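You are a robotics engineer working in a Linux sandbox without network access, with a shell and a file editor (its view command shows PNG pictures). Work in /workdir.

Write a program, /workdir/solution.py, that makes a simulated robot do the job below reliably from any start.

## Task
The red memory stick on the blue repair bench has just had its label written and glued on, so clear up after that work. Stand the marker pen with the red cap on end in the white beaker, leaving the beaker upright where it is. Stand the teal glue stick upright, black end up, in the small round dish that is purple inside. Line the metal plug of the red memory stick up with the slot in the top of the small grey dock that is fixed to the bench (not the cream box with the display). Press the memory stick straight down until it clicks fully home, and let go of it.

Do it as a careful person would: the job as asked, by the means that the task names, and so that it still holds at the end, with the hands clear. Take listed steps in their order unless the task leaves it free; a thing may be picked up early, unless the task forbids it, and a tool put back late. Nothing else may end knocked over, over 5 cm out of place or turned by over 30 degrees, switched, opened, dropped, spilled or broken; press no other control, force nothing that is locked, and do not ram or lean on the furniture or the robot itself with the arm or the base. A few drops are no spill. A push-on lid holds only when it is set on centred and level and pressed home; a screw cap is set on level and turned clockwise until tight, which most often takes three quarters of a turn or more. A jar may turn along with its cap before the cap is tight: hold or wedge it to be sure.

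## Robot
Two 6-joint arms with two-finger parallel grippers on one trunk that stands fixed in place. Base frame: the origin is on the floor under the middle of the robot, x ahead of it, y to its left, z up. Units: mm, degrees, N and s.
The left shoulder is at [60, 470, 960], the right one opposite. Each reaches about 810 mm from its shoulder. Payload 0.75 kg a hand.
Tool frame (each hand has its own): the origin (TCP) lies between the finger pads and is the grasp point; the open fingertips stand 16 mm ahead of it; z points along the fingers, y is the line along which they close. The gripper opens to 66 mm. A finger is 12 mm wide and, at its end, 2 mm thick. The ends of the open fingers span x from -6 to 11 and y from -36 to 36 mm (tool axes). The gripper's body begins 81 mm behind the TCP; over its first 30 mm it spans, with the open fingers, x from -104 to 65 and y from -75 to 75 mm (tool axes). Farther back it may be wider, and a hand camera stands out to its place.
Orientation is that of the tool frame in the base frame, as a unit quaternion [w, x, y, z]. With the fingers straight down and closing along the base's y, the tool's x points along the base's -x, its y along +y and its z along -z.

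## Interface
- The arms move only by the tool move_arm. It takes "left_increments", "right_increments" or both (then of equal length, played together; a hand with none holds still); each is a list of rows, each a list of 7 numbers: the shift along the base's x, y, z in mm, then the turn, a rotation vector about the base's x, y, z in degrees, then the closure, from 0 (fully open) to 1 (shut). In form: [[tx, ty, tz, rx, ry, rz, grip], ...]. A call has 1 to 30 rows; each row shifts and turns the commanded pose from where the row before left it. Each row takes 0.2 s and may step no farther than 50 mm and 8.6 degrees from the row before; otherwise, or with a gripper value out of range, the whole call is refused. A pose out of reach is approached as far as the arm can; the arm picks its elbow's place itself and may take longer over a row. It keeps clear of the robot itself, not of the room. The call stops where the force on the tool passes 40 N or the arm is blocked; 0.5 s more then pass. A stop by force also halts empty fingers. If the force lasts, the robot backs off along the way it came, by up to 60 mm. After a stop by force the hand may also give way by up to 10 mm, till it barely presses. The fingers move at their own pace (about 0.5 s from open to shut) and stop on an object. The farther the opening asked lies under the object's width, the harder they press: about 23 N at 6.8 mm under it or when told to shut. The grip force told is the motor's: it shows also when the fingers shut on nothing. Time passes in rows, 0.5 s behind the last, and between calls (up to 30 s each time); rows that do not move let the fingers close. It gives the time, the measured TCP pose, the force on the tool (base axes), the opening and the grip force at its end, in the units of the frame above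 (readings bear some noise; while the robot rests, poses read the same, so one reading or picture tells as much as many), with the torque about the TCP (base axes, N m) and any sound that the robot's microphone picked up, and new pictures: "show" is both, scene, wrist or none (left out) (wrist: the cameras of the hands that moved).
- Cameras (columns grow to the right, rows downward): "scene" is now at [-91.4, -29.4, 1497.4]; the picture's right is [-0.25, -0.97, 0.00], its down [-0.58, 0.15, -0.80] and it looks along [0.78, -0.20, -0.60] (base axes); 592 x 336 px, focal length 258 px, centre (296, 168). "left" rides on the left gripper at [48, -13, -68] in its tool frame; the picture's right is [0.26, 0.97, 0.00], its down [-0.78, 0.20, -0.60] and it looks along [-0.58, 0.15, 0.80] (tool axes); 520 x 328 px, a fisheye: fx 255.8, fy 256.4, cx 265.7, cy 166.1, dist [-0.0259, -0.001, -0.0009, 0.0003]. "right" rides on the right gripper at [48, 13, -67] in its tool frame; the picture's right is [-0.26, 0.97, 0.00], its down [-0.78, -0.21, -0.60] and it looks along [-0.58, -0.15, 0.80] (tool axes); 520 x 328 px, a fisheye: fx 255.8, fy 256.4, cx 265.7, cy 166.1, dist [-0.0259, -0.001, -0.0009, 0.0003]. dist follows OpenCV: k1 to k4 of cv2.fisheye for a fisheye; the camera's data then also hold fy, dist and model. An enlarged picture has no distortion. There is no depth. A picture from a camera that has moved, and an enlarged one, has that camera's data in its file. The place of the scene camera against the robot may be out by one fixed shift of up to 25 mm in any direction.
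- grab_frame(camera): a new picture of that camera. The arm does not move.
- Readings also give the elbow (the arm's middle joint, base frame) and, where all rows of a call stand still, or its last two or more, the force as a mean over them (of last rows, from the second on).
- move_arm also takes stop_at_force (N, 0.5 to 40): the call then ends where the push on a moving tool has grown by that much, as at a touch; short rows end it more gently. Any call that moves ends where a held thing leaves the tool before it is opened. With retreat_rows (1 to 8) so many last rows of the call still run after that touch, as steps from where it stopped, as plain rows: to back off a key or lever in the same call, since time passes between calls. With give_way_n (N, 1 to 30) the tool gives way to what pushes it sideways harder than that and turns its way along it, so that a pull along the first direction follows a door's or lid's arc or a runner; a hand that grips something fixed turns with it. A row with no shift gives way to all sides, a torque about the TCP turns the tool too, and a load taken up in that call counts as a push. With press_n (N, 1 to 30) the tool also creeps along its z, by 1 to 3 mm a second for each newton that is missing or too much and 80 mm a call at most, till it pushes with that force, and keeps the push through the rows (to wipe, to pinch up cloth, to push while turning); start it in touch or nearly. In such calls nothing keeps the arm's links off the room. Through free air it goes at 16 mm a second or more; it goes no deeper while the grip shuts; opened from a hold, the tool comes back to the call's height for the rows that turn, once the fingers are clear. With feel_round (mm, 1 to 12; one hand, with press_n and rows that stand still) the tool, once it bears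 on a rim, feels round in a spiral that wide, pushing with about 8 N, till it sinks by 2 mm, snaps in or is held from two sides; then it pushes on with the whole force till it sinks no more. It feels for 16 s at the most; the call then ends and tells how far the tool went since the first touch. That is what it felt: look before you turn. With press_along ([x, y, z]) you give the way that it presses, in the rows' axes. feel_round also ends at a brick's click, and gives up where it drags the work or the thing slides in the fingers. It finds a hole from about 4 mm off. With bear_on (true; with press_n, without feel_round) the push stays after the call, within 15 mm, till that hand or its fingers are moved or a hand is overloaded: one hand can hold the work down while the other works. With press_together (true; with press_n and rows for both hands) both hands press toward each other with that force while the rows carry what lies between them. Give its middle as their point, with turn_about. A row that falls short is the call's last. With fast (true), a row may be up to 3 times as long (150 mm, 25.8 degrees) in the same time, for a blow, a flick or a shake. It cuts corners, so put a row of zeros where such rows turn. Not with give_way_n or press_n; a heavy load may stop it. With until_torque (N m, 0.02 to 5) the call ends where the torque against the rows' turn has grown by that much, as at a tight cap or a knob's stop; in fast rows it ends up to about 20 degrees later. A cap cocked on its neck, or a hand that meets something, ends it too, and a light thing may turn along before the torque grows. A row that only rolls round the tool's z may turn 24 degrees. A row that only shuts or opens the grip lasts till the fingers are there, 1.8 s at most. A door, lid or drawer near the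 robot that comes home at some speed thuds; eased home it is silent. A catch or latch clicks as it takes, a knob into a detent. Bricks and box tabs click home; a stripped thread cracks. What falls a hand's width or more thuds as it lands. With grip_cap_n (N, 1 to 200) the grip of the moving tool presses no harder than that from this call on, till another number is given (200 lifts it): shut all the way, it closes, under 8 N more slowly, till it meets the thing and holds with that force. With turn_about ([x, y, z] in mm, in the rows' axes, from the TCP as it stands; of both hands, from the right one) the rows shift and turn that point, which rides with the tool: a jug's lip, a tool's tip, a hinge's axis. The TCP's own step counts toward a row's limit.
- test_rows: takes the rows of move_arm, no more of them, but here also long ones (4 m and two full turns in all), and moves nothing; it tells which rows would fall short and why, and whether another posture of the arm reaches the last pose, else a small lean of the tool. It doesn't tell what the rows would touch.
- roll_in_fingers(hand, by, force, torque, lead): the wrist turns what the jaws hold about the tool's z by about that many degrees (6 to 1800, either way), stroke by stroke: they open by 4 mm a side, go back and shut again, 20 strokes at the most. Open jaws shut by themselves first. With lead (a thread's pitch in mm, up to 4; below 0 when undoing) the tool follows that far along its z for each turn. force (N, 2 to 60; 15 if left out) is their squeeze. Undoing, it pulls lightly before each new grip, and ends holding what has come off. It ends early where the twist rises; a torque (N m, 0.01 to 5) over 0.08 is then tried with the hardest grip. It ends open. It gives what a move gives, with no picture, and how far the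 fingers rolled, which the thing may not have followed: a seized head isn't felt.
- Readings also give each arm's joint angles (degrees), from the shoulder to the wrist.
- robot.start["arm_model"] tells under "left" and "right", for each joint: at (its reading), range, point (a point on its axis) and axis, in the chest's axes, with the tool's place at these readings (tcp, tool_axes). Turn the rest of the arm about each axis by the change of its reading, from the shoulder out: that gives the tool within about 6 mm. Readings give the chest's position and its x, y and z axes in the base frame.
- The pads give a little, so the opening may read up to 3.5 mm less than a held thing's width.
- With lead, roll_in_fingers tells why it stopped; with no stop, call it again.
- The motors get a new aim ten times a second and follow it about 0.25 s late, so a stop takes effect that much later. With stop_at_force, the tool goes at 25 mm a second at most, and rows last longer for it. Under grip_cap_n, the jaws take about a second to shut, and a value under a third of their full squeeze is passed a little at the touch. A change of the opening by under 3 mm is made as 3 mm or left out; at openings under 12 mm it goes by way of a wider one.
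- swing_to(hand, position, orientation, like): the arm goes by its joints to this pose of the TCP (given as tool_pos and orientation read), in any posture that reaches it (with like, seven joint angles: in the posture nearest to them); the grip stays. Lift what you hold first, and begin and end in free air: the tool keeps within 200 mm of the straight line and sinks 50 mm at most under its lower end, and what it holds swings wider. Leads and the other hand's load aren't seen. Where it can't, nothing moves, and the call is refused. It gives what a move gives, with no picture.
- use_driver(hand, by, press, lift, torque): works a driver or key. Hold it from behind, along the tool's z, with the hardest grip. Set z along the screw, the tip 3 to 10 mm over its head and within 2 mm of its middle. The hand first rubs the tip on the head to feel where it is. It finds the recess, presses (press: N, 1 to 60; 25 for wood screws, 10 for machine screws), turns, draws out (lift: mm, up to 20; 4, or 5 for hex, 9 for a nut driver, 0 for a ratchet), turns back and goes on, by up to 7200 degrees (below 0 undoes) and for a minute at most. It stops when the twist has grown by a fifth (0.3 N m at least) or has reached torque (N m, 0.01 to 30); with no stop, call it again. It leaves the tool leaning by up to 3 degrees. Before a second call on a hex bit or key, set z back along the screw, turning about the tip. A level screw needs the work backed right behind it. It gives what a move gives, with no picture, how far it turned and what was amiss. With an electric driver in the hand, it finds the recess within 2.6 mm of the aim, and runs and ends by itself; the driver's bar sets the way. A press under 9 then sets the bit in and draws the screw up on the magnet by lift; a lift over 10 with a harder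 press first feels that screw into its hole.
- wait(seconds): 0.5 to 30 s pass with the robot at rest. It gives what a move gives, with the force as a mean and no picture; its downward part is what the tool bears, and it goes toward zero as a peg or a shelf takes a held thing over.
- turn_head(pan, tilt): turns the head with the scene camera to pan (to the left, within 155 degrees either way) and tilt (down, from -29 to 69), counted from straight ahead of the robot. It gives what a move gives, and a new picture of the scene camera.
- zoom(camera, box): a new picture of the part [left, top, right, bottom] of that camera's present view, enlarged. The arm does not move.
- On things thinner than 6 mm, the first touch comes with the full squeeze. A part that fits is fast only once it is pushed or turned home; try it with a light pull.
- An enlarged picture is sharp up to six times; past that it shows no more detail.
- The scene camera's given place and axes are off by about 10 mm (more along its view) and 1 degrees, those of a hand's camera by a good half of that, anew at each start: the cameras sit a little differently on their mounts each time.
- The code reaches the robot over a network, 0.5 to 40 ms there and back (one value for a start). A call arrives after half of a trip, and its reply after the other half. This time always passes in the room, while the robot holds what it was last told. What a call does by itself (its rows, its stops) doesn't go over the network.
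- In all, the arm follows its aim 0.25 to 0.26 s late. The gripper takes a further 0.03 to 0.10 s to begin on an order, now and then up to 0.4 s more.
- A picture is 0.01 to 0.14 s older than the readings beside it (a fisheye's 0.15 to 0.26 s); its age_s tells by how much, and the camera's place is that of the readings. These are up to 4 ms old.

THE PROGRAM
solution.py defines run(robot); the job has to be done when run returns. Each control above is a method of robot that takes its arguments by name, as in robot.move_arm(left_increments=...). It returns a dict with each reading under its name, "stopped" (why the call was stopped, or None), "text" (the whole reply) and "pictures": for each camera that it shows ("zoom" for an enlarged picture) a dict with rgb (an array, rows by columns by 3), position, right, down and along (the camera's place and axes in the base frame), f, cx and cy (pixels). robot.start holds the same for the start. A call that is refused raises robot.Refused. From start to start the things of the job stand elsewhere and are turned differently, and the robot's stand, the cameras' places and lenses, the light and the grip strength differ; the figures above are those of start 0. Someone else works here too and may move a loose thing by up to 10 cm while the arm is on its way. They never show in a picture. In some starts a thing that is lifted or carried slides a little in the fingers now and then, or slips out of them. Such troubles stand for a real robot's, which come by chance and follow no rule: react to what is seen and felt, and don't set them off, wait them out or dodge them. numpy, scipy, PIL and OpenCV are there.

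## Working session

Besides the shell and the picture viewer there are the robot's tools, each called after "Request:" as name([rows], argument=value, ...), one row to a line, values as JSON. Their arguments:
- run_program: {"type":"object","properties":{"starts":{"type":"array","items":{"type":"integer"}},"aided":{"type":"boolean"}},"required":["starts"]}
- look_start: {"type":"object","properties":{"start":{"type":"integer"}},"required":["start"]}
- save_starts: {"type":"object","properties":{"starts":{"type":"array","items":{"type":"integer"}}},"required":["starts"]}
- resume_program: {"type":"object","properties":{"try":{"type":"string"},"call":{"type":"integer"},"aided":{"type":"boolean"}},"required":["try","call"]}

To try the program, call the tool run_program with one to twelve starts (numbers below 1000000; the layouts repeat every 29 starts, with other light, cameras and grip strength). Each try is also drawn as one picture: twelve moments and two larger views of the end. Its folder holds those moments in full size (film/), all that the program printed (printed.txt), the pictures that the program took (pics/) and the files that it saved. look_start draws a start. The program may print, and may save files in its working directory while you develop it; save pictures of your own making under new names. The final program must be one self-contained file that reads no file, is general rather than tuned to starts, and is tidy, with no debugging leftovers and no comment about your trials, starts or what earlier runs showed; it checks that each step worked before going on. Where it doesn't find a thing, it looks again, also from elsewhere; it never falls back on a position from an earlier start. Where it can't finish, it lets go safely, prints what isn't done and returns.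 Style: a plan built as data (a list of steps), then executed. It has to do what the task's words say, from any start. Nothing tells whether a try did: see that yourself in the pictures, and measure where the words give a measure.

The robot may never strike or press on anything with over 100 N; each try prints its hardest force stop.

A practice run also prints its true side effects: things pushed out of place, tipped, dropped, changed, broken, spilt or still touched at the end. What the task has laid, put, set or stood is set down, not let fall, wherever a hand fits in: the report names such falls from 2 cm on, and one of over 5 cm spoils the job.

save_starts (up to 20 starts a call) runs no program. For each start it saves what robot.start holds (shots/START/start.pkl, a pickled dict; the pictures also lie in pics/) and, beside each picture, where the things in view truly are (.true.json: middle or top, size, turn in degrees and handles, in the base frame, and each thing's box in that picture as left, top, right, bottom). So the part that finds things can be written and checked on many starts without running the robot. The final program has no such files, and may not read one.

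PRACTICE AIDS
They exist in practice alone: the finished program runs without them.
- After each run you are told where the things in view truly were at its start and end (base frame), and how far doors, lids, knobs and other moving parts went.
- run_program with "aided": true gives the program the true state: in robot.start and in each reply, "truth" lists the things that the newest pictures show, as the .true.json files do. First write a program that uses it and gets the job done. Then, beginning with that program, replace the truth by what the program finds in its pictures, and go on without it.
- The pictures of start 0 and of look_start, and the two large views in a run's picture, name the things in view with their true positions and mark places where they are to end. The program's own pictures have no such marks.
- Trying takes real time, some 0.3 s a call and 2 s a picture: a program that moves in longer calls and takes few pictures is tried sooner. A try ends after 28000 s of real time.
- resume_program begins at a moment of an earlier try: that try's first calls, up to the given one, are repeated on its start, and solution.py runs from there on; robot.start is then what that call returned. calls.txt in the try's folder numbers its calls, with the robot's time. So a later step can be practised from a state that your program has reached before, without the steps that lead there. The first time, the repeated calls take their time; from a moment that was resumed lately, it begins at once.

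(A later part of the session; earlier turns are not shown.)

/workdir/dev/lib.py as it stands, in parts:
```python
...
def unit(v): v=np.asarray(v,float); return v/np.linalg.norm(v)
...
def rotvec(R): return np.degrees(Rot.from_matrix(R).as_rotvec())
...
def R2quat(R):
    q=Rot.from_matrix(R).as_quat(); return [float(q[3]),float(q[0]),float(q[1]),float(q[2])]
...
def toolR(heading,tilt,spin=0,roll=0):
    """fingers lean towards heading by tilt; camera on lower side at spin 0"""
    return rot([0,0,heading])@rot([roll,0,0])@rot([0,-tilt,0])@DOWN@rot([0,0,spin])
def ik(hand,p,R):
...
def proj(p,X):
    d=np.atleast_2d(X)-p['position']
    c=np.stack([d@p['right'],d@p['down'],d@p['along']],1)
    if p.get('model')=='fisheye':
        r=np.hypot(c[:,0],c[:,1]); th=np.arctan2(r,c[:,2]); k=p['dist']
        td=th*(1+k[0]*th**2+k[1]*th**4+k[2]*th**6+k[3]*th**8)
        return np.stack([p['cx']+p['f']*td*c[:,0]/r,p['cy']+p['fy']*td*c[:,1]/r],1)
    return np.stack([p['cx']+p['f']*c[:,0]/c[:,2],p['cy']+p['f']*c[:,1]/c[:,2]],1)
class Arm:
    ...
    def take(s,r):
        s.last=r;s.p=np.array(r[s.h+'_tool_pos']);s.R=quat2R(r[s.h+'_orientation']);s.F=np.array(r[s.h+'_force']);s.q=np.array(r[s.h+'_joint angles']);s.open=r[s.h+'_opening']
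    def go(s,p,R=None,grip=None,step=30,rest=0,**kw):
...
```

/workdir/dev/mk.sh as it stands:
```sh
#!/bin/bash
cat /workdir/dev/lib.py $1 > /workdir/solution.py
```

View /tmp/a.png

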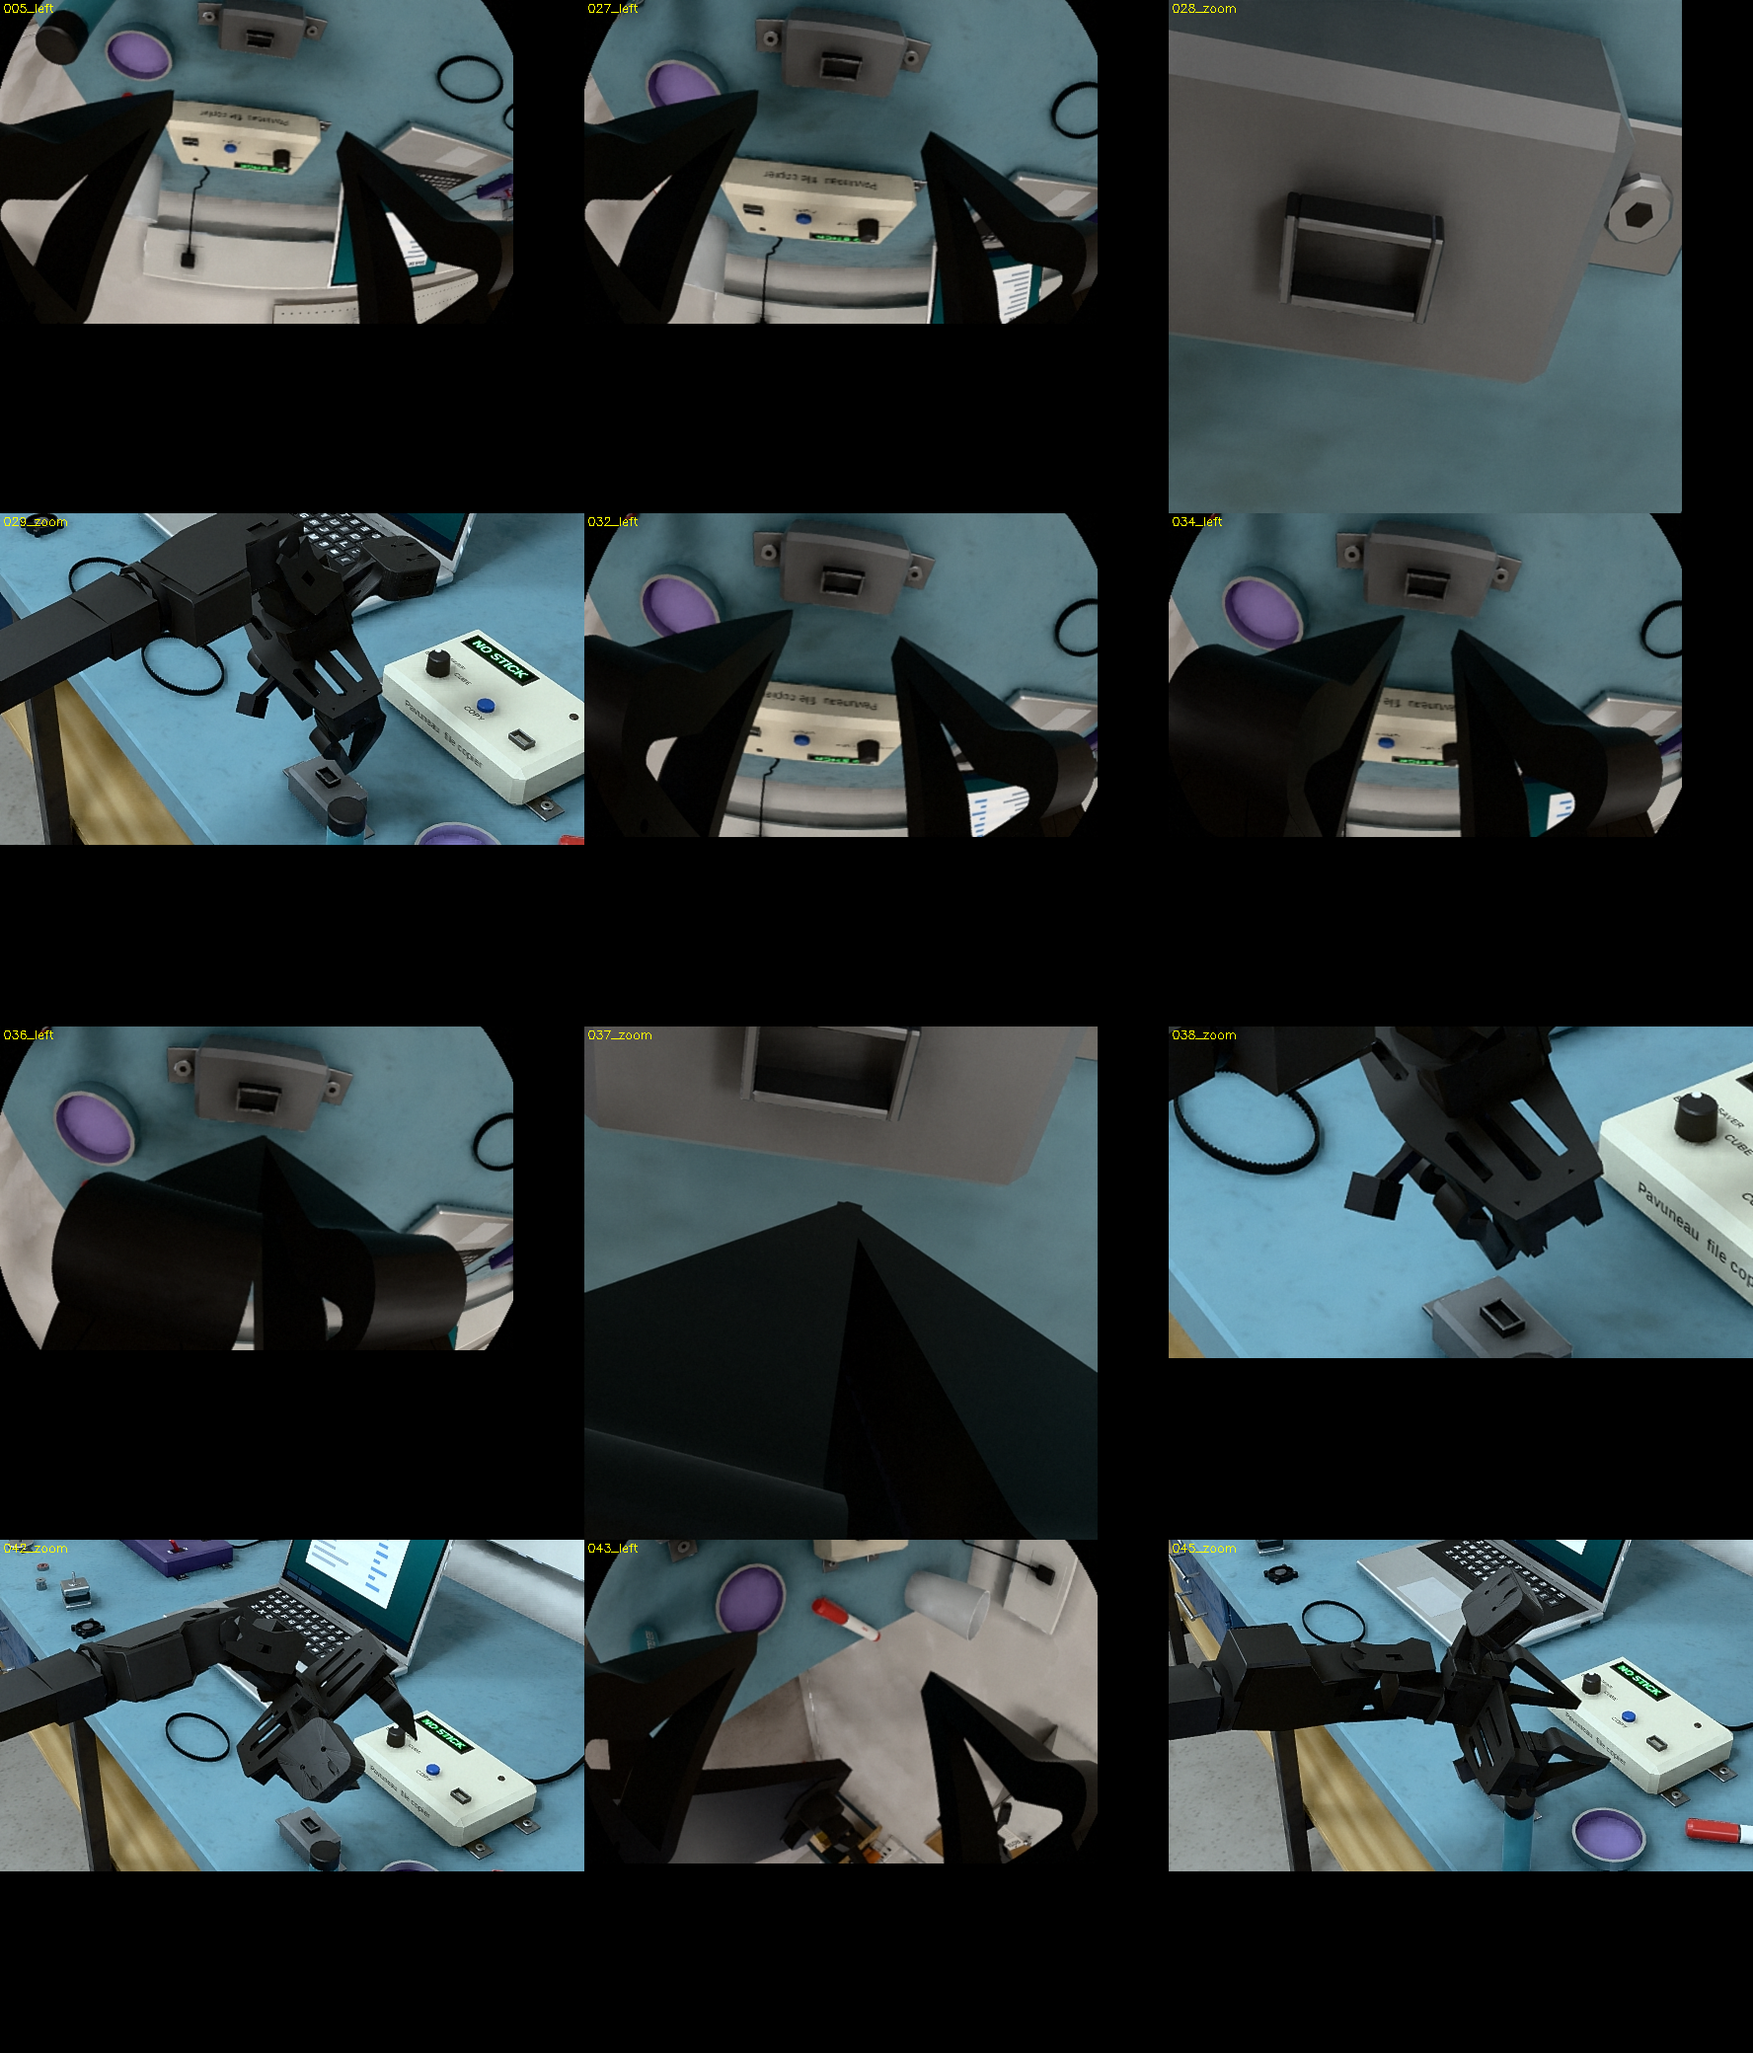

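```bash
cd /workdir; cat > dev/e2.py <<'E'
def run(robot):
    log=open('log.txt','w'); out=[]
    def P(*a): print(*a,file=log,flush=True)
    L=Arm(robot,'left')
    def rep(): return f"t{L.last['t']:.1f} dp {np.round(L.p-L.cp,1)} dr {np.round(rotvec(L.R@L.cR.T),1)} F {L.F} q {L.q[[0,1,3,4,5,6]]}"
    L.go([380,300,1150],toolR(-35,20)); P(rep())
    L.go([552,127,1060],toolR(-45,50)); P(rep())
    for i in range(5): L.go(L.cp); P('zero',rep())
    for i in range(2): L.take(robot.wait(seconds=3)); P('wait',rep())
    for i in range(2): L.go(L.cp); P('zero',rep())
    for d in ([0,0,-10],[0,0,10],[0,0,-10],[0,0,10],[0,0,-10],[0,0,10],[7,7,0],[-7,-7,0],[7,7,0],[-7,-7,0],[7,-7,0],[-7,7,0],[7,-7,0],[-7,7,0],[0,0,50],[0,0,-50],[0,0,50],[0,0,-50],[-50,50,0],[50,-50,0],[-50,50,0],[50,-50,0]):
        L.go(L.cp+d,step=10); P(d,rep())
    for d in [[.7,.7,0]]*5+[[-.7,-.7,0]]*7:
        L.go(L.cp+d,step=10); P(d,rep())
    for g in (.5,.7,1,0):
        L.go(L.cp,grip=g); P('grip',g,rep())
    for s in (20,-20,0):
        L.go(L.cp,toolR(-45,50,s)); P('spin',s,rep())
    for s in (30,50,30,50):
        L.go(L.cp,toolR(-45,s)); P('tilt',s,rep())
    for i in range(3):
        L.take(robot.swing_to(hand='left',position=[552,127,1060+10*(i%2)],orientation=R2quat(toolR(-45,50)))); L.cp=np.array([552,127,1060.+10*(i%2)]); P('swing',rep())
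        L.go(L.cp); P('zero',rep())
    P(L.last['text'])
E
dev/mk.sh dev/e2.py
```

```text
(no output)
```

Request:
run_program(starts=[16])

```text
start 16: the program ran to its end; ended at 67 s after 62 calls; force stops 0; side effects: none; picture: runs/006_start16/film.png
truly, at the start (base frame, mm): marker pen middle [542.0, -122.0, 909.0], turned 95.0 degrees; rinsing beaker middle [661.0, -238.0, 960.0], turned 66.0 degrees; bed glue dauber middle [445.0, 98.0, 949.0], turned 94.0 degrees; glue dish middle [506.0, 18.0, 906.0], turned -171.0 degrees; memory stick dock middle [552.0, 127.0, 915.0], turned -135.0 degrees
truly, at the end (base frame, mm): marker pen middle [542.0, -122.0, 909.0], turned 95.0 degrees; rinsing beaker middle [661.0, -238.0, 960.0], turned 66.0 degrees; bed glue dauber middle [445.0, 98.0, 949.0], turned 94.0 degrees; glue dish middle [506.0, 18.0, 906.0], turned -171.0 degrees; memory stick dock middle [552.0, 127.0, 915.0], turned -135.0 degrees; writer copy button middle [653.0, 9.0, 944.0], slid to -0.0 (shut 0.0, open 3.0); writer file dial middle [697.0, 53.0, 950.0], turned to 0.0 degrees (shut 0.0, open 120.0); memory stick middle [418.0, 50.0, 904.0], turned 135.0 degrees; timing belt middle [707.0, 297.0, 903.0], turned -133.0 degrees; timing belt middle [827.0, 417.0, 903.0], turned -135.0 degrees; laptop middle [956.0, 246.0, 908.0], turned -135.0 degrees
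truly, parts that move: writer copy button slides from 0 (shut) to 3 (open) mm: -0 at the start, -0 to -0 on the way, -0 at the end; writer file dial turns from 0 (shut) to 120 (open) degrees: 0 at the start, 0 to 0 on the way, 0 at the end
```

```bash
cd /workdir; cat $(ls -d runs/* | tail -1)/log.txt
```

```text
t2.0 dp [-2.9  3.2 -2.1] dr [0.3 0.6 0.5] F [-10.4   5.5  -8.9] q [ 26.1 -11.   87.4   2.9  84.5  -8.1]
t4.3 dp [-4.   4.3 -7.5] dr [0.7 0.7 0. ] F [-14.9   8.7  -3.5] q [ 31.3  18.1  80.1  18.1  35.  -24.1]
zero t5.0 dp [-2.5  2.9 -6.6] dr [0.3 0.5 0. ] F [-9.4  6.   0.3] q [ 31.3  18.3  79.9  18.5  34.7 -24.2]
zero t5.8 dp [-2.4  2.7 -6.4] dr [0.3 0.5 0. ] F [-8.9  5.7 -0.1] q [ 31.3  18.3  79.9  18.5  34.7 -24.2]
zero t6.5 dp [-2.4  2.7 -6.4] dr [0.2 0.5 0.1] F [-8.8  5.4  0.4] q [ 31.3  18.3  79.8  18.5  34.7 -24.2]
zero t7.3 dp [-2.3  2.6 -6.3] dr [0.2 0.5 0.1] F [-7.7  4.7  0.3] q [ 31.3  18.3  79.8  18.5  34.7 -24.2]
zero t8.0 dp [-2.2  2.5 -6.3] dr [0.2 0.5 0.1] F [-7.2  4.6  0.9] q [ 31.3  18.3  79.8  18.5  34.6 -24.2]
wait t11.5 dp [-2.2  2.2 -6.2] dr [0.2 0.5 0.1] F [-6.8  4.  -0.2] q [ 31.4  18.4  79.8  18.5  34.6 -24.2]
wait t15.1 dp [-2.   2.  -6.3] dr [0.1 0.4 0.1] F [-4.6  3.8  1. ] q [ 31.4  18.4  79.7  18.5  34.6 -24.2]
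zero t15.8 dp [-2.   1.9 -6.3] dr [0.1 0.4 0.1] F [-5.5  4.   0.3] q [ 31.4  18.5  79.7  18.5  34.6 -24.2]
zero t16.5 dp [-2.   1.9 -6.3] dr [0.1 0.4 0.1] F [-5.5  3.6  1. ] q [ 31.4  18.5  79.7  18.5  34.5 -24.2]
[0, 0, -10] t17.3 dp [-1.3  1.4 -0.2] dr [-0.  -0.1 -0. ] F [ 2.7 -1.4  7.5] q [ 31.4  18.5  80.6  19.3  33.1 -25.2]
[0, 0, 10] t18.0 dp [-2.1  1.9 -9.7] dr [0.3 0.5 0.1] F [-13.9   7.9  -6. ] q [ 31.4  18.6  80.1  18.8  34.1 -24.5]
[0, 0, -10] t18.8 dp [-1.4  1.3 -1.3] dr [-0.  0. -0.] F [ 2.9 -2.7  7.2] q [ 31.4  18.6  80.6  19.4  33.2 -25.3]
[0, 0, 10] t19.5 dp [ -2.1   1.7 -10.2] dr [0.2 0.5 0.1] F [-14.5   9.   -6.1] q [ 31.4  18.6  80.2  18.8  34.1 -24.5]
[0, 0, -10] t20.2 dp [-0.7  0.8 -0.1] dr [-0.  -0.1 -0. ] F [2.5 0.2 6.4] q [ 31.4  18.7  80.3  19.2  33.2 -25.1]
[0, 0, 10] t21.0 dp [-1.5  1.4 -9.4] dr [0.3 0.5 0.1] F [-13.3   8.4  -5.4] q [ 31.4  18.7  79.9  18.7  34.2 -24.5]
[7, 7, 0] t21.7 dp [-3.5  0.1 -6.1] dr [ 0.1  0.3 -0.1] F [-18.    8.2  -6. ] q [ 30.4  18.8  79.2  19.6  34.9 -25.9]
[-7, -7, 0] t22.4 dp [-0.3  0.9 -6. ] dr [ 0.1  0.4 -0. ] F [3.4 0.3 4.2] q [ 31.3  18.8  79.1  18.7  34.8 -24.5]
[7, 7, 0] t23.2 dp [-3.   0.1 -5.7] dr [ 0.1  0.3 -0.1] F [-18.2   8.4  -5.1] q [ 30.4  18.8  79.1  19.6  35.  -25.9]
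[-7, -7, 0] t23.9 dp [ 0.1  1.  -6.1] dr [ 0.1  0.4 -0. ] F [ 2.6 -0.7  4.1] q [ 31.3  18.9  79.   18.7  34.8 -24.4]
[7, -7, 0] t24.6 dp [-2.   2.6 -5.5] dr [0.2 0.3 0.1] F [-16.5  10.6  -5.2] q [ 31.6  20.2  77.   17.8  35.2 -23.4]
[-7, 7, 0] t25.4 dp [  0.9  -2.5 -19.3] dr [ 0.9  1.4 -0.2] F [16.2 -9.8  4.2] q [ 31.6  20.3  78.8  18.2  34.8 -23.9]
[7, -7, 0] t26.1 dp [-2.   2.6 -6.9] dr [0.2 0.3 0.1] F [-16.2  11.3  -5.9] q [ 31.7  20.2  77.2  17.8  35.  -23.4]
[-7, 7, 0] t26.9 dp [  0.4  -2.7 -20.6] dr [ 0.8  1.6 -0.2] F [ 15.3 -10.5   3.5] q [ 31.7  20.3  79.   18.3  34.8 -24. ]
[0, 0, 50] t28.4 dp [  1.8  -3.6 -29.3] dr [ 1.1  2.  -0.2] F [-0.8  0.  -9. ] q [ 31.6  20.1  71.1  15.3  43.1 -20.1]
[0, 0, -50] t29.9 dp [  0.   -2.  -19.6] dr [ 1.   1.6 -0.2] F [16.1 -9.2  3.5] q [ 31.6  20.2  78.9  18.3  35.  -24.1]
[0, 0, 50] t31.5 dp [  1.7  -3.1 -29.5] dr [ 1.1  2.  -0.2] F [-1.   0.1 -8.3] q [ 31.6  20.   71.2  15.4  43.  -20.2]
[0, 0, -50] t33.0 dp [  0.5  -1.8 -18. ] dr [ 0.9  1.4 -0.2] F [14.7 -9.   3.7] q [ 31.6  20.1  78.9  18.3  34.9 -24.1]
[-50, 50, 0] t35.1 dp [  1.7  -3.6 -19. ] dr [ 0.9  1.8 -0.2] F [15.8 -9.6  3.1] q [ 29.2   7.7  96.9  24.4  30.9 -31.7]
[50, -50, 0] t37.3 dp [-1.4  3.3 -5.5] dr [0.  0.2 0.1] F [-16.1  10.   -5.2] q [ 31.2  18.3  80.   18.8  34.3 -24.6]
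[-50, 50, 0] t39.4 dp [  2.7  -2.8 -19.4] dr [ 0.9  1.8 -0.2] F [15.7 -9.4  2.6] q [ 29.1   7.8  96.8  24.6  30.9 -32. ]
[50, -50, 0] t41.5 dp [-1.7  3.  -5.4] dr [0.1 0.2 0.2] F [-15.2  10.7  -6. ] q [ 31.3  18.2  80.   18.7  34.2 -24.5]
[0.7, 0.7, 0] t42.3 dp [-1.6  1.6 -5.7] dr [0.  0.2 0.1] F [-16.9  10.1  -6.1] q [ 31.3  18.5  79.7  18.7  34.4 -24.5]
[0.7, 0.7, 0] t43.0 dp [-1.7  0.3 -5.9] dr [0.  0.2 0.1] F [-17.6   9.1  -5.5] q [ 31.3  18.6  79.4  18.7  34.5 -24.5]
[0.7, 0.7, 0] t43.8 dp [-2.  -0.1 -5.7] dr [ 0.1  0.3 -0. ] F [-11.4   4.6  -2.5] q [ 31.2  18.6  79.4  18.8  34.5 -24.7]
[0.7, 0.7, 0] t44.5 dp [-2.4 -0.2 -5.6] dr [ 0.1  0.3 -0. ] F [-12.7   5.8  -3.8] q [ 31.2  18.7  79.3  18.9  34.5 -24.8]
[0.7, 0.7, 0] t45.2 dp [-2.5 -0.3 -5.5] dr [ 0.1  0.3 -0. ] F [-13.6   5.7  -2.6] q [ 31.   18.7  79.3  19.   34.6 -24.9]
[-0.7, -0.7, 0] t46.0 dp [-1.6  0.4 -5.5] dr [ 0.1  0.3 -0. ] F [-12.    7.2  -3.3] q [ 31.   18.7  79.3  19.   34.6 -24.9]
[-0.7, -0.7, 0] t46.7 dp [-0.9  1.1 -5.5] dr [ 0.1  0.3 -0. ] F [-6.5  4.6 -0.4] q [ 31.   18.7  79.3  19.   34.6 -24.9]
[-0.7, -0.7, 0] t47.5 dp [-0.5  1.3 -5.6] dr [0.  0.2 0.1] F [-6.3  4.2 -1.7] q [ 31.1  18.7  79.3  18.9  34.6 -24.7]
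[-0.7, -0.7, 0] t48.2 dp [-0.5  1.4 -5.6] dr [0.1 0.3 0.1] F [-5.1  4.4 -1.2] q [ 31.2  18.7  79.2  18.8  34.6 -24.6]
[-0.7, -0.7, 0] t48.9 dp [ 0.   1.3 -5.8] dr [0.1 0.3 0.1] F [-3.6  3.7  1.1] q [ 31.3  18.7  79.2  18.7  34.6 -24.4]
[-0.7, -0.7, 0] t49.7 dp [-0.4  0.9 -6.1] dr [ 0.1  0.3 -0. ] F [1.3 1.1 2.6] q [ 31.5  18.7  79.2  18.5  34.6 -24.2]
[-0.7, -0.7, 0] t50.4 dp [ 0.1  1.3 -6.3] dr [ 0.1  0.4 -0. ] F [ 2.9 -0.7  4.8] q [ 31.5  18.7  79.3  18.5  34.6 -24.2]
grip 0.5 t51.3 dp [ 0.6  0.9 -6.9] dr [-0.   0.1  0.1] F [ 5.9 -2.9  6.3] q [ 31.6  18.8  79.5  18.5  34.1 -24.2]
grip 0.7 t52.3 dp [-0.5  1.  -7.8] dr [0.3 0.3 0.1] F [-6.   5.1 -2.5] q [ 31.7  18.8  79.5  17.9  34.4 -23.7]
grip 1 t53.0 dp [-0.6  0.8 -7.8] dr [0.3 0.5 0. ] F [-10.9   5.2  -3.5] q [ 31.7  18.8  79.5  18.   34.4 -23.7]
grip 0 t54.1 dp [-0.6  0.7 -7.8] dr [0.3 0.5 0. ] F [0.2 0.8 2.6] q [ 31.7  18.8  79.5  18.   34.4 -23.7]
spin 20 t55.3 dp [-1.1 -0.4 -7.8] dr [-0.3  0.7  0.1] F [-9.1  4.3 -2.4] q [ 31.7  18.8  79.4  18.7  34.5 -43.8]
spin -20 t56.8 dp [-0.2  1.5 -8.5] dr [0.6 0.4 0.2] F [-6.2  5.7 -2.6] q [31.7 18.8 79.4 17.5 34.5 -3.4]
spin 0 t58.0 dp [-0.8 -0.2 -7.8] dr [-0.1  0.7  0.2] F [-2.6  1.3 -0.3] q [ 31.7  18.8  79.4  18.4  34.4 -23.5]
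tilt 30 t59.1 dp [-1.3  2.2 -5.1] dr [-0.5  0.1 -0. ] F [-19.9  13.1  -8.3] q [ 32.8  29.8  53.1   6.9  67.6 -13. ]
tilt 50 t60.2 dp [  1.7  -3.4 -26.1] dr [ 1.6  2.1 -0.5] F [ 18.7 -12.2   1.7] q [ 31.9  21.   78.5  17.8  35.5 -23.8]
tilt 30 t61.4 dp [-1.2  1.5 -5.2] dr [-0.3  0.2  0. ] F [-19.7  13.   -9. ] q [ 32.9  30.   52.7   6.8  67.9 -13. ]
tilt 50 t62.5 dp [  1.8  -2.7 -25.5] dr [ 1.7  2.3 -0.5] F [ 19.1 -13.2   3.1] q [ 31.8  21.   78.4  17.9  35.7 -23.9]
swing t63.3 dp [  0.4  -2.9 -26.4] dr [ 1.4  2.1 -0.4] F [12.8 -8.5  1.3] q [ 31.7  20.8  78.9  18.2  35.1 -24. ]
zero t64.0 dp [  0.7  -2.5 -26.3] dr [ 1.4  2.1 -0.4] F [12.  -7.4  0.3] q [ 31.6  20.8  78.9  18.2  35.1 -24. ]
swing t64.8 dp [  0.6  -1.7 -33. ] dr [ 1.6  2.5 -0.2] F [-0.8  0.  -9.7] q [ 31.6  20.8  78.2  17.5  36.2 -23.2]
zero t65.5 dp [  0.5  -1.8 -32.7] dr [ 1.7  2.4 -0.1] F [-1.1 -0.3 -8.4] q [ 31.6  20.7  78.1  17.5  36.3 -23.2]
swing t66.3 dp [  1.4  -2.1 -24.7] dr [ 1.4  1.9 -0.2] F [ 16.5 -10.6   3.7] q [ 31.6  20.7  78.7  18.   35.2 -23.8]
zero t67.0 dp [  1.3  -2.  -24.8] dr [ 1.4  1.9 -0.2] F [15.2 -9.1  3.6] q [ 31.6  20.7  78.8  18.   35.1 -23.8]
t: 67.0
left_tool_pos: [553.3, 125.0, 1035.2]
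left_orientation: [0.372, 0.35, 0.845, -0.158]
left_force: [15.2, -9.1, 3.6]
left_mean force: [16.4, -10.48, 3.45]
left_torque: [0.31, 0.37, -0.15]
left_opening: 66.0
left_gripper_force: 0.1
left_joint angles: [31.6, 20.7, 0.0, 78.8, 18.0, 35.1, -23.8]
left_elbow: [198.0, 385.0, 1220.0]
right_tool_pos: [300.3, -470.5, 1158.3]
right_orientation: [-0.005, 0.0, 1.0, 0.001]
right_force: [-0.4, 0.2, 1.4]
right_mean force: [-0.08, 0.58, -0.28]
right_torque: [0.04, 0.0, -0.02]
right_opening: 66.0
right_gripper_force: 0.0
right_joint angles: [-0.2, -19.1, 0.0, 90.7, 0.1, 109.1, -0.2]
right_elbow: [18.1, -470.1, 1263.0]
left joints allow a turn about the tool's z of: [150.0, -200.0]
chest position: [0.0, 0.1, 960.0]
chest axes: [[1.0, 0.0, 0.0], [0.0, 1.0, 0.0], [0.0, 0.0, 1.0]]
head pan, tilt: [14.0, 30.6]
```

```bash
cd /workdir/runs/005_start16; python3 - <<'E'
import cv2,numpy as np
def g(f,box,s,ga=0.5):
    i=cv2.imread('pics/'+f)[box[1]:box[3],box[0]:box[2]]
    i=(255*(i/255.)**ga).astype(np.uint8)
    return cv2.resize(i,None,fx=s,fy=s,interpolation=cv2.INTER_CUBIC)
a=g('028_zoom.png',(90,160,310,360),3)
b=g('034_left.png',(110,60,440,328),2,0.35)
c=g('038_zoom.png',(150,100,480,336),2,0.4)
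d=g('045_zoom.png',(200,20,530,320),2,0.4)
o=np.zeros((1200,1320,3),np.uint8)
for im,(x,y) in zip((a,b,c,d),((0,0),(660,0),(0,600),(660,600))): o[y:y+im.shape[0],x:x+im.shape[1]]=im
cv2.imwrite('/tmp/a.png',o)
E
```

```text
(no output)
```

View /tmp/a.png

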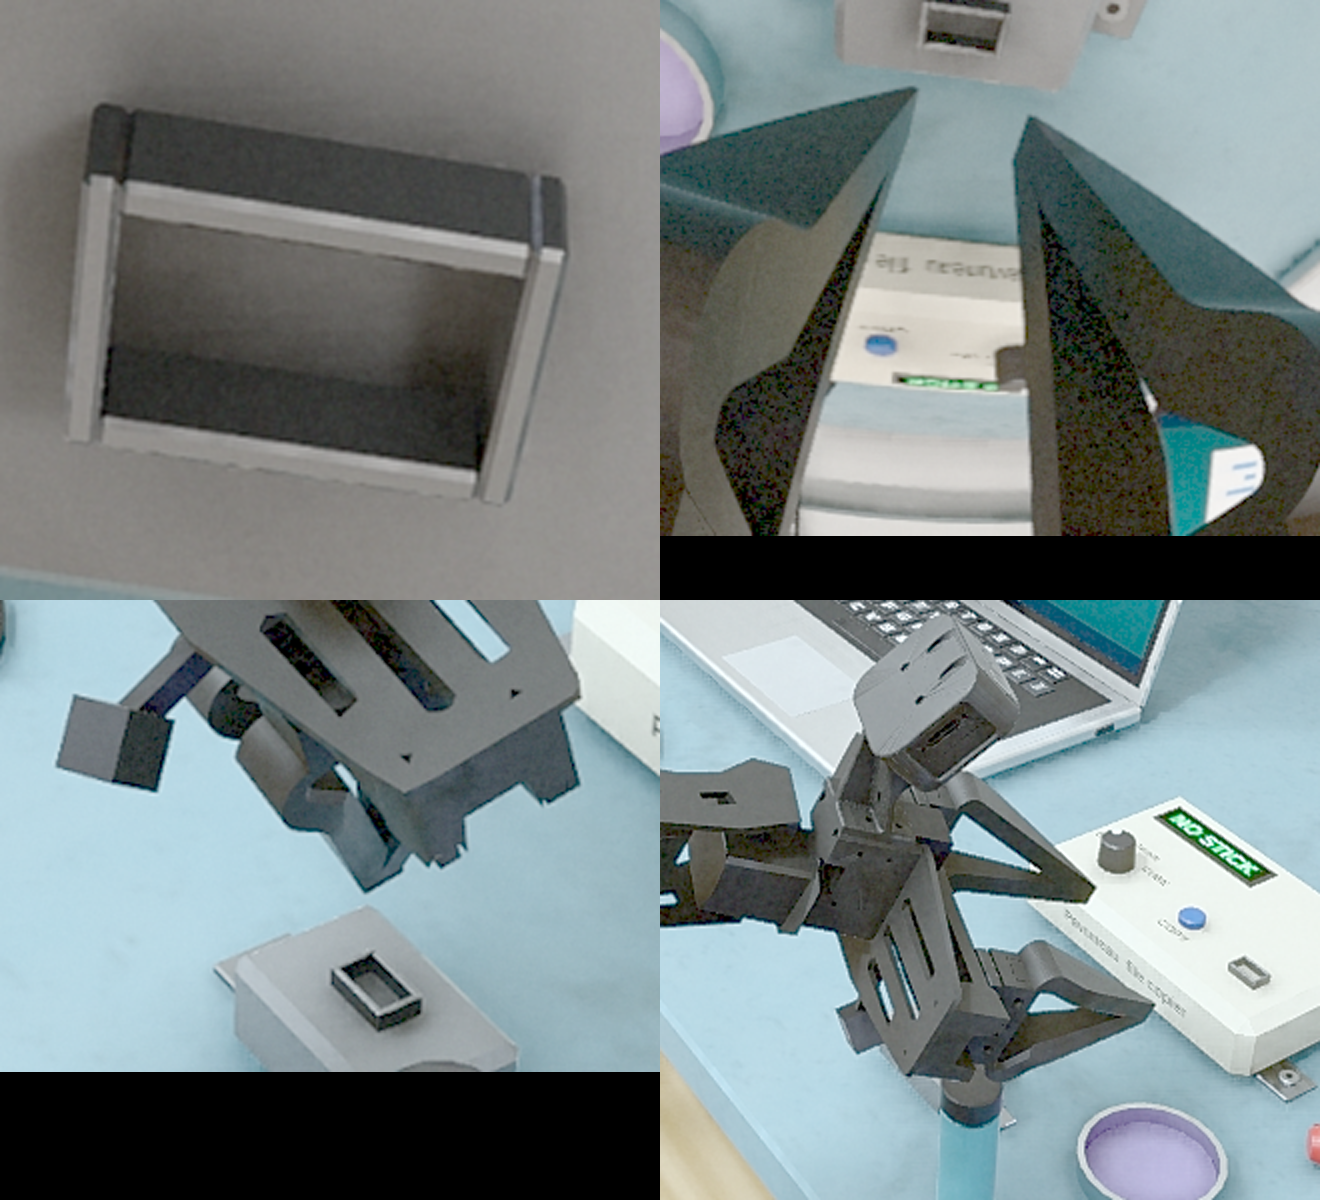

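```bash
cd /workdir; cat > dev/e3.py <<'E'
def run(robot):
    log=open('log.txt','w'); out=[]
    def P(*a): print(*a,file=log,flush=True)
    L=Arm(robot,'left'); Rr=Arm(robot,'right')
    r=robot.turn_head(pan=10,tilt=30); s=r['pictures']['scene']
    def snap(tag,A,cam,box=None):
        r=robot.zoom(camera=cam,box=box) if box else robot.grab_frame(camera=cam)
        p=list(r['pictures'].values())[0]
        out.append(dict(tag=tag,pic=p,p=A.p,R=A.R,q=A.q,open=A.open,truth=r.get('truth')))
        return p
    def zoomat(tag,A,cam,X,w,base):
        u=proj(base,X)[0]; h=w*(.567 if cam=='scene' else 1)
        return snap(tag,A,cam,[int(u[0]-w),int(u[1]-h),int(u[0]+w),int(u[1]+h)])
    X=np.array([480,60,1200.])
    v=unit(X-s['position']); z=unit(np.cross(v,[0,0,1])); z=z*(-np.sign(z[1]))
    for tag,x in (('x',v),('y',unit(np.cross(z,v))*-1),('x2',-v)):
        R=np.stack([x,np.cross(z,x),z],1)
        if tag=='y' and x[2]>0: R=np.stack([-x,np.cross(z,-x),z],1)
        P(tag,ik('left',X,R))
        try: L.take(robot.swing_to(hand='left',position=list(X),orientation=R2quat(R))); L.cp=X.copy();L.cR=R
        except robot.Refused as e: P(e); continue
        for i in range(2): L.go(L.cp+X-L.p,R@L.R.T@L.cR)
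        P(L.rep())
        zoomat(tag,L,'scene',L.p-100*L.R[:,2],90,s)
        zoomat(tag+'f',L,'scene',L.p-30*L.R[:,2],45,s)
    pickle.dump(out,open('out.pkl','wb'))
E
dev/mk.sh dev/e3.py
cat > dev/lay.py <<'E'
import json,numpy as np
def lay(s):
    T={}
    for c in ('scene','left','right'):
        for t in json.load(open(f'/workdir/shots/{s}/pics/000_{c}.true.json'))['things']: T[t['name']]=t
    return T
if __name__=='__main__':
  for s in range(29):
    T=lay(s); d=np.array(T['memory stick dock']['centre'][:2])
    def uv(n):
        e=np.array(T[n]['centre'][:2])-d; return '%5.0f %4.0f'%((e[0]+e[1])*.7071,(e[0]-e[1])*.7071)
    print('%2d'%s,d,'pen',uv('marker pen'),'%4.0f'%((T['marker pen']['yaw']+45+180)%360-180),'| glue',uv('bed glue dauber'),'| dish',uv('glue dish'),'| beaker',uv('rinsing beaker'))
E
python3 dev/lay.py
```

```text
 0 [552. 127.] pen  -187   93    6 | glue   -93  -45 | dish  -101   78 | beaker  -180  312
 1 [516. 163.] pen  -102   47  -35 | glue   -61  -54 | dish    10   82 | beaker  -158  314
 2 [552. 127.] pen  -173   53   14 | glue   -52  -69 | dish   -62   82 | beaker  -167  272
 3 [552. 127.] pen  -192   69  171 | glue    39  -43 | dish   -16   66 | beaker  -179  260
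 4 [552. 127.] pen  -222   66 -180 | glue   -75  -41 | dish   -66   50 | beaker  -156  293
 5 [587. 163.] pen  -192   99    9 | glue    21  -54 | dish  -106   17 | beaker  -173  305
 6 [552. 198.] pen  -151   51  176 | glue   -65  -65 | dish   -61   57 | beaker  -194  333
 7 [587. 163.] pen  -200   50    8 | glue    15  -74 | dish  -119   38 | beaker  -182  338
 8 [622. 127.] pen  -180  117  -78 | glue    35  -59 | dish  -112   26 | beaker  -193  237
 9 [552. 127.] pen  -208   65 -174 | glue  -115   28 | dish   -45   72 | beaker  -158  223
10 [587. 163.] pen  -180   90 -180 | glue   -64  -81 | dish   -93   40 | beaker  -170  243
11 [587.  92.] pen  -206   53   21 | glue   -57  -82 | dish   -74   53 | beaker  -162  261
12 [552. 127.] pen  -196  105   28 | glue    23  -75 | dish    14   76 | beaker  -170  346
13 [552. 127.] pen  -178   65 -161 | glue   -94  -18 | dish     1   70 | beaker  -170  288
14 [552. 127.] pen  -180   90 -180 | glue    17  -49 | dish  -101   29 | beaker  -176  276
15 [552. 127.] pen  -205   57  178 | glue   -76  -30 | dish   -81   46 | beaker  -163  303
16 [552. 127.] pen  -183  169  140 | glue   -96  -55 | dish  -110   45 | beaker  -181  335
17 [552. 127.] pen  -164   65   -2 | glue    -6   40 | dish  -100   42 | beaker  -162  322
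18 [552. 127.] pen  -203   81   18 | glue   -58  -33 | dish   -32   78 | beaker  -182  272
19 [552. 127.] pen  -211  144  -13 | glue   -71  -74 | dish   -74   15 | beaker  -174  294
20 [552. 127.] pen  -197  165  177 | glue     7  -55 | dish   -58   55 | beaker  -159  347
21 [587. 163.] pen  -167   86  -12 | glue   -36  -36 | dish   -47   79 | beaker  -178  277
22 [410. 269.] pen  -187   74  151 | glue  -165  -83 | dish    15   64 | beaker  -176  293
23 [552. 127.] pen  -163   84 -157 | glue   -21  -35 | dish   -54   78 | beaker  -168  294
24 [552. 127.] pen  -187   97   -6 | glue   -75  -37 | dish     3   85 | beaker  -170  243
25 [552. 127.] pen  -193   66   33 | glue   -15  -62 | dish     9   54 | beaker  -170  301
26 [587.  92.] pen  -164  148  -60 | glue   -44  -30 | dish   -64   54 | beaker  -182  276
27 [552. 198.] pen  -182   65    9 | glue   -81  -64 | dish  -101   78 | beaker  -174  256
28 [552. 127.] pen  -183   54  -11 | glue   -70  -77 | dish   -15   64 | beaker  -168  331
```

Request:
run_program(starts=[16], aided=true)

```text
start 16: the program ran to its end; ended at 12 s after 16 calls; force stops 0; side effects: none; picture: runs/007_start16/film.png
truly, at the start (base frame, mm): marker pen middle [542.0, -122.0, 909.0], turned 95.0 degrees; rinsing beaker middle [661.0, -238.0, 960.0], turned 66.0 degrees; bed glue dauber middle [445.0, 98.0, 949.0], turned 94.0 degrees; glue dish middle [506.0, 18.0, 906.0], turned -171.0 degrees; memory stick dock middle [552.0, 127.0, 915.0], turned -135.0 degrees
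truly, at the end (base frame, mm): marker pen middle [542.0, -122.0, 909.0], turned 95.0 degrees; rinsing beaker middle [661.0, -238.0, 960.0], turned 66.0 degrees; bed glue dauber middle [445.0, 98.0, 949.0], turned 94.0 degrees; glue dish middle [506.0, 18.0, 906.0], turned -171.0 degrees; memory stick dock middle [552.0, 127.0, 915.0], turned -135.0 degrees; memory stick middle [418.0, 50.0, 904.0], turned 135.0 degrees; writer copy button middle [653.0, 9.0, 944.0], slid to -0.0 (shut 0.0, open 3.0); writer file dial middle [697.0, 53.0, 950.0], turned to 0.0 degrees (shut 0.0, open 120.0); timing belt middle [707.0, 297.0, 903.0], turned -133.0 degrees
truly, parts that move: writer copy button slides from 0 (shut) to 3 (open) mm: -0 at the start, -0 to -0 on the way, -0 at the end; writer file dial turns from 0 (shut) to 120 (open) degrees: 0 at the start, 0 to 0 on the way, 0 at the end
```

```bash
cd /workdir; D=$(ls -d runs/* | tail -1); cat $D/log.txt; cat > /tmp/h.py <<'E'
import sys; sys.path.insert(0,'/workdir/dev')
from lib import *
o=pickle.load(open(sys.argv[1]+'/out.pkl','rb'))
ims=[]
for e in o:
    p=e['pic']; im=(255*(p['rgb'][:,:,::-1]/255.)**.5).astype(np.uint8); im=cv2.resize(im,None,fx=1.5,fy=1.5)
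    ax=1 if e['tag'][0]=='x' else 0
    for z in range(-240,41,20):
        for a in range(-120,121,20):
            t=np.zeros(3);t[2]=z;t[ax]=a
            u=(proj(p,e['p']+e['R']@t)[0]*1.5).astype(int)
            cv2.circle(im,tuple(map(int,u)),3 if a==0 and z%100==0 else 1,(0,0,255) if a>0 else (0,255,0) if a==0 else (255,0,0),-1)
    ims.append(im)
cv2.imwrite('/tmp/a.png',np.vstack([np.hstack(ims[i:i+2]) for i in range(0,min(4,len(ims)),2)]))
E
python3 /tmp/h.py $D
```

```text
x (array([  27.37328683,   19.91006345,   74.22418413,   92.50495891,
         58.84033136, -155.95556078]), np.float64(516.8331928769121))
dp [ 1.9  0.  -9.4] dr [0.5 0.7 0.1] F [-16.7  10.   -5.4] q [  27.5   20.3    0.    73.7   92.9   58.8 -156.1] open 66.0 stop None
y (array([ 27.37328683,  19.91006345,  74.22418413,  92.50495891,
        58.84033136, -65.95556078]), np.float64(516.8331928769121))
dp [  4.5  -2.7 -13.4] dr [ 0.9  1.1 -0.1] F [ 3.2 -2.3  1.8] q [ 27.4  20.5   0.   74.3  92.5  58.9 -65.8] open 66.0 stop None
x2 (array([27.37328683, 19.91006345, 74.22418413, 92.50495891, 58.84033136,
       24.04443922]), np.float64(516.8331928769121))
dp [  4.5  -2.1 -18.9] dr [ 1.4  1.9 -0. ] F [-10.7   4.8  -7. ] q [27.4 20.5  0.  74.2 92.4 58.9 24.4] open 66.0 stop None
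```

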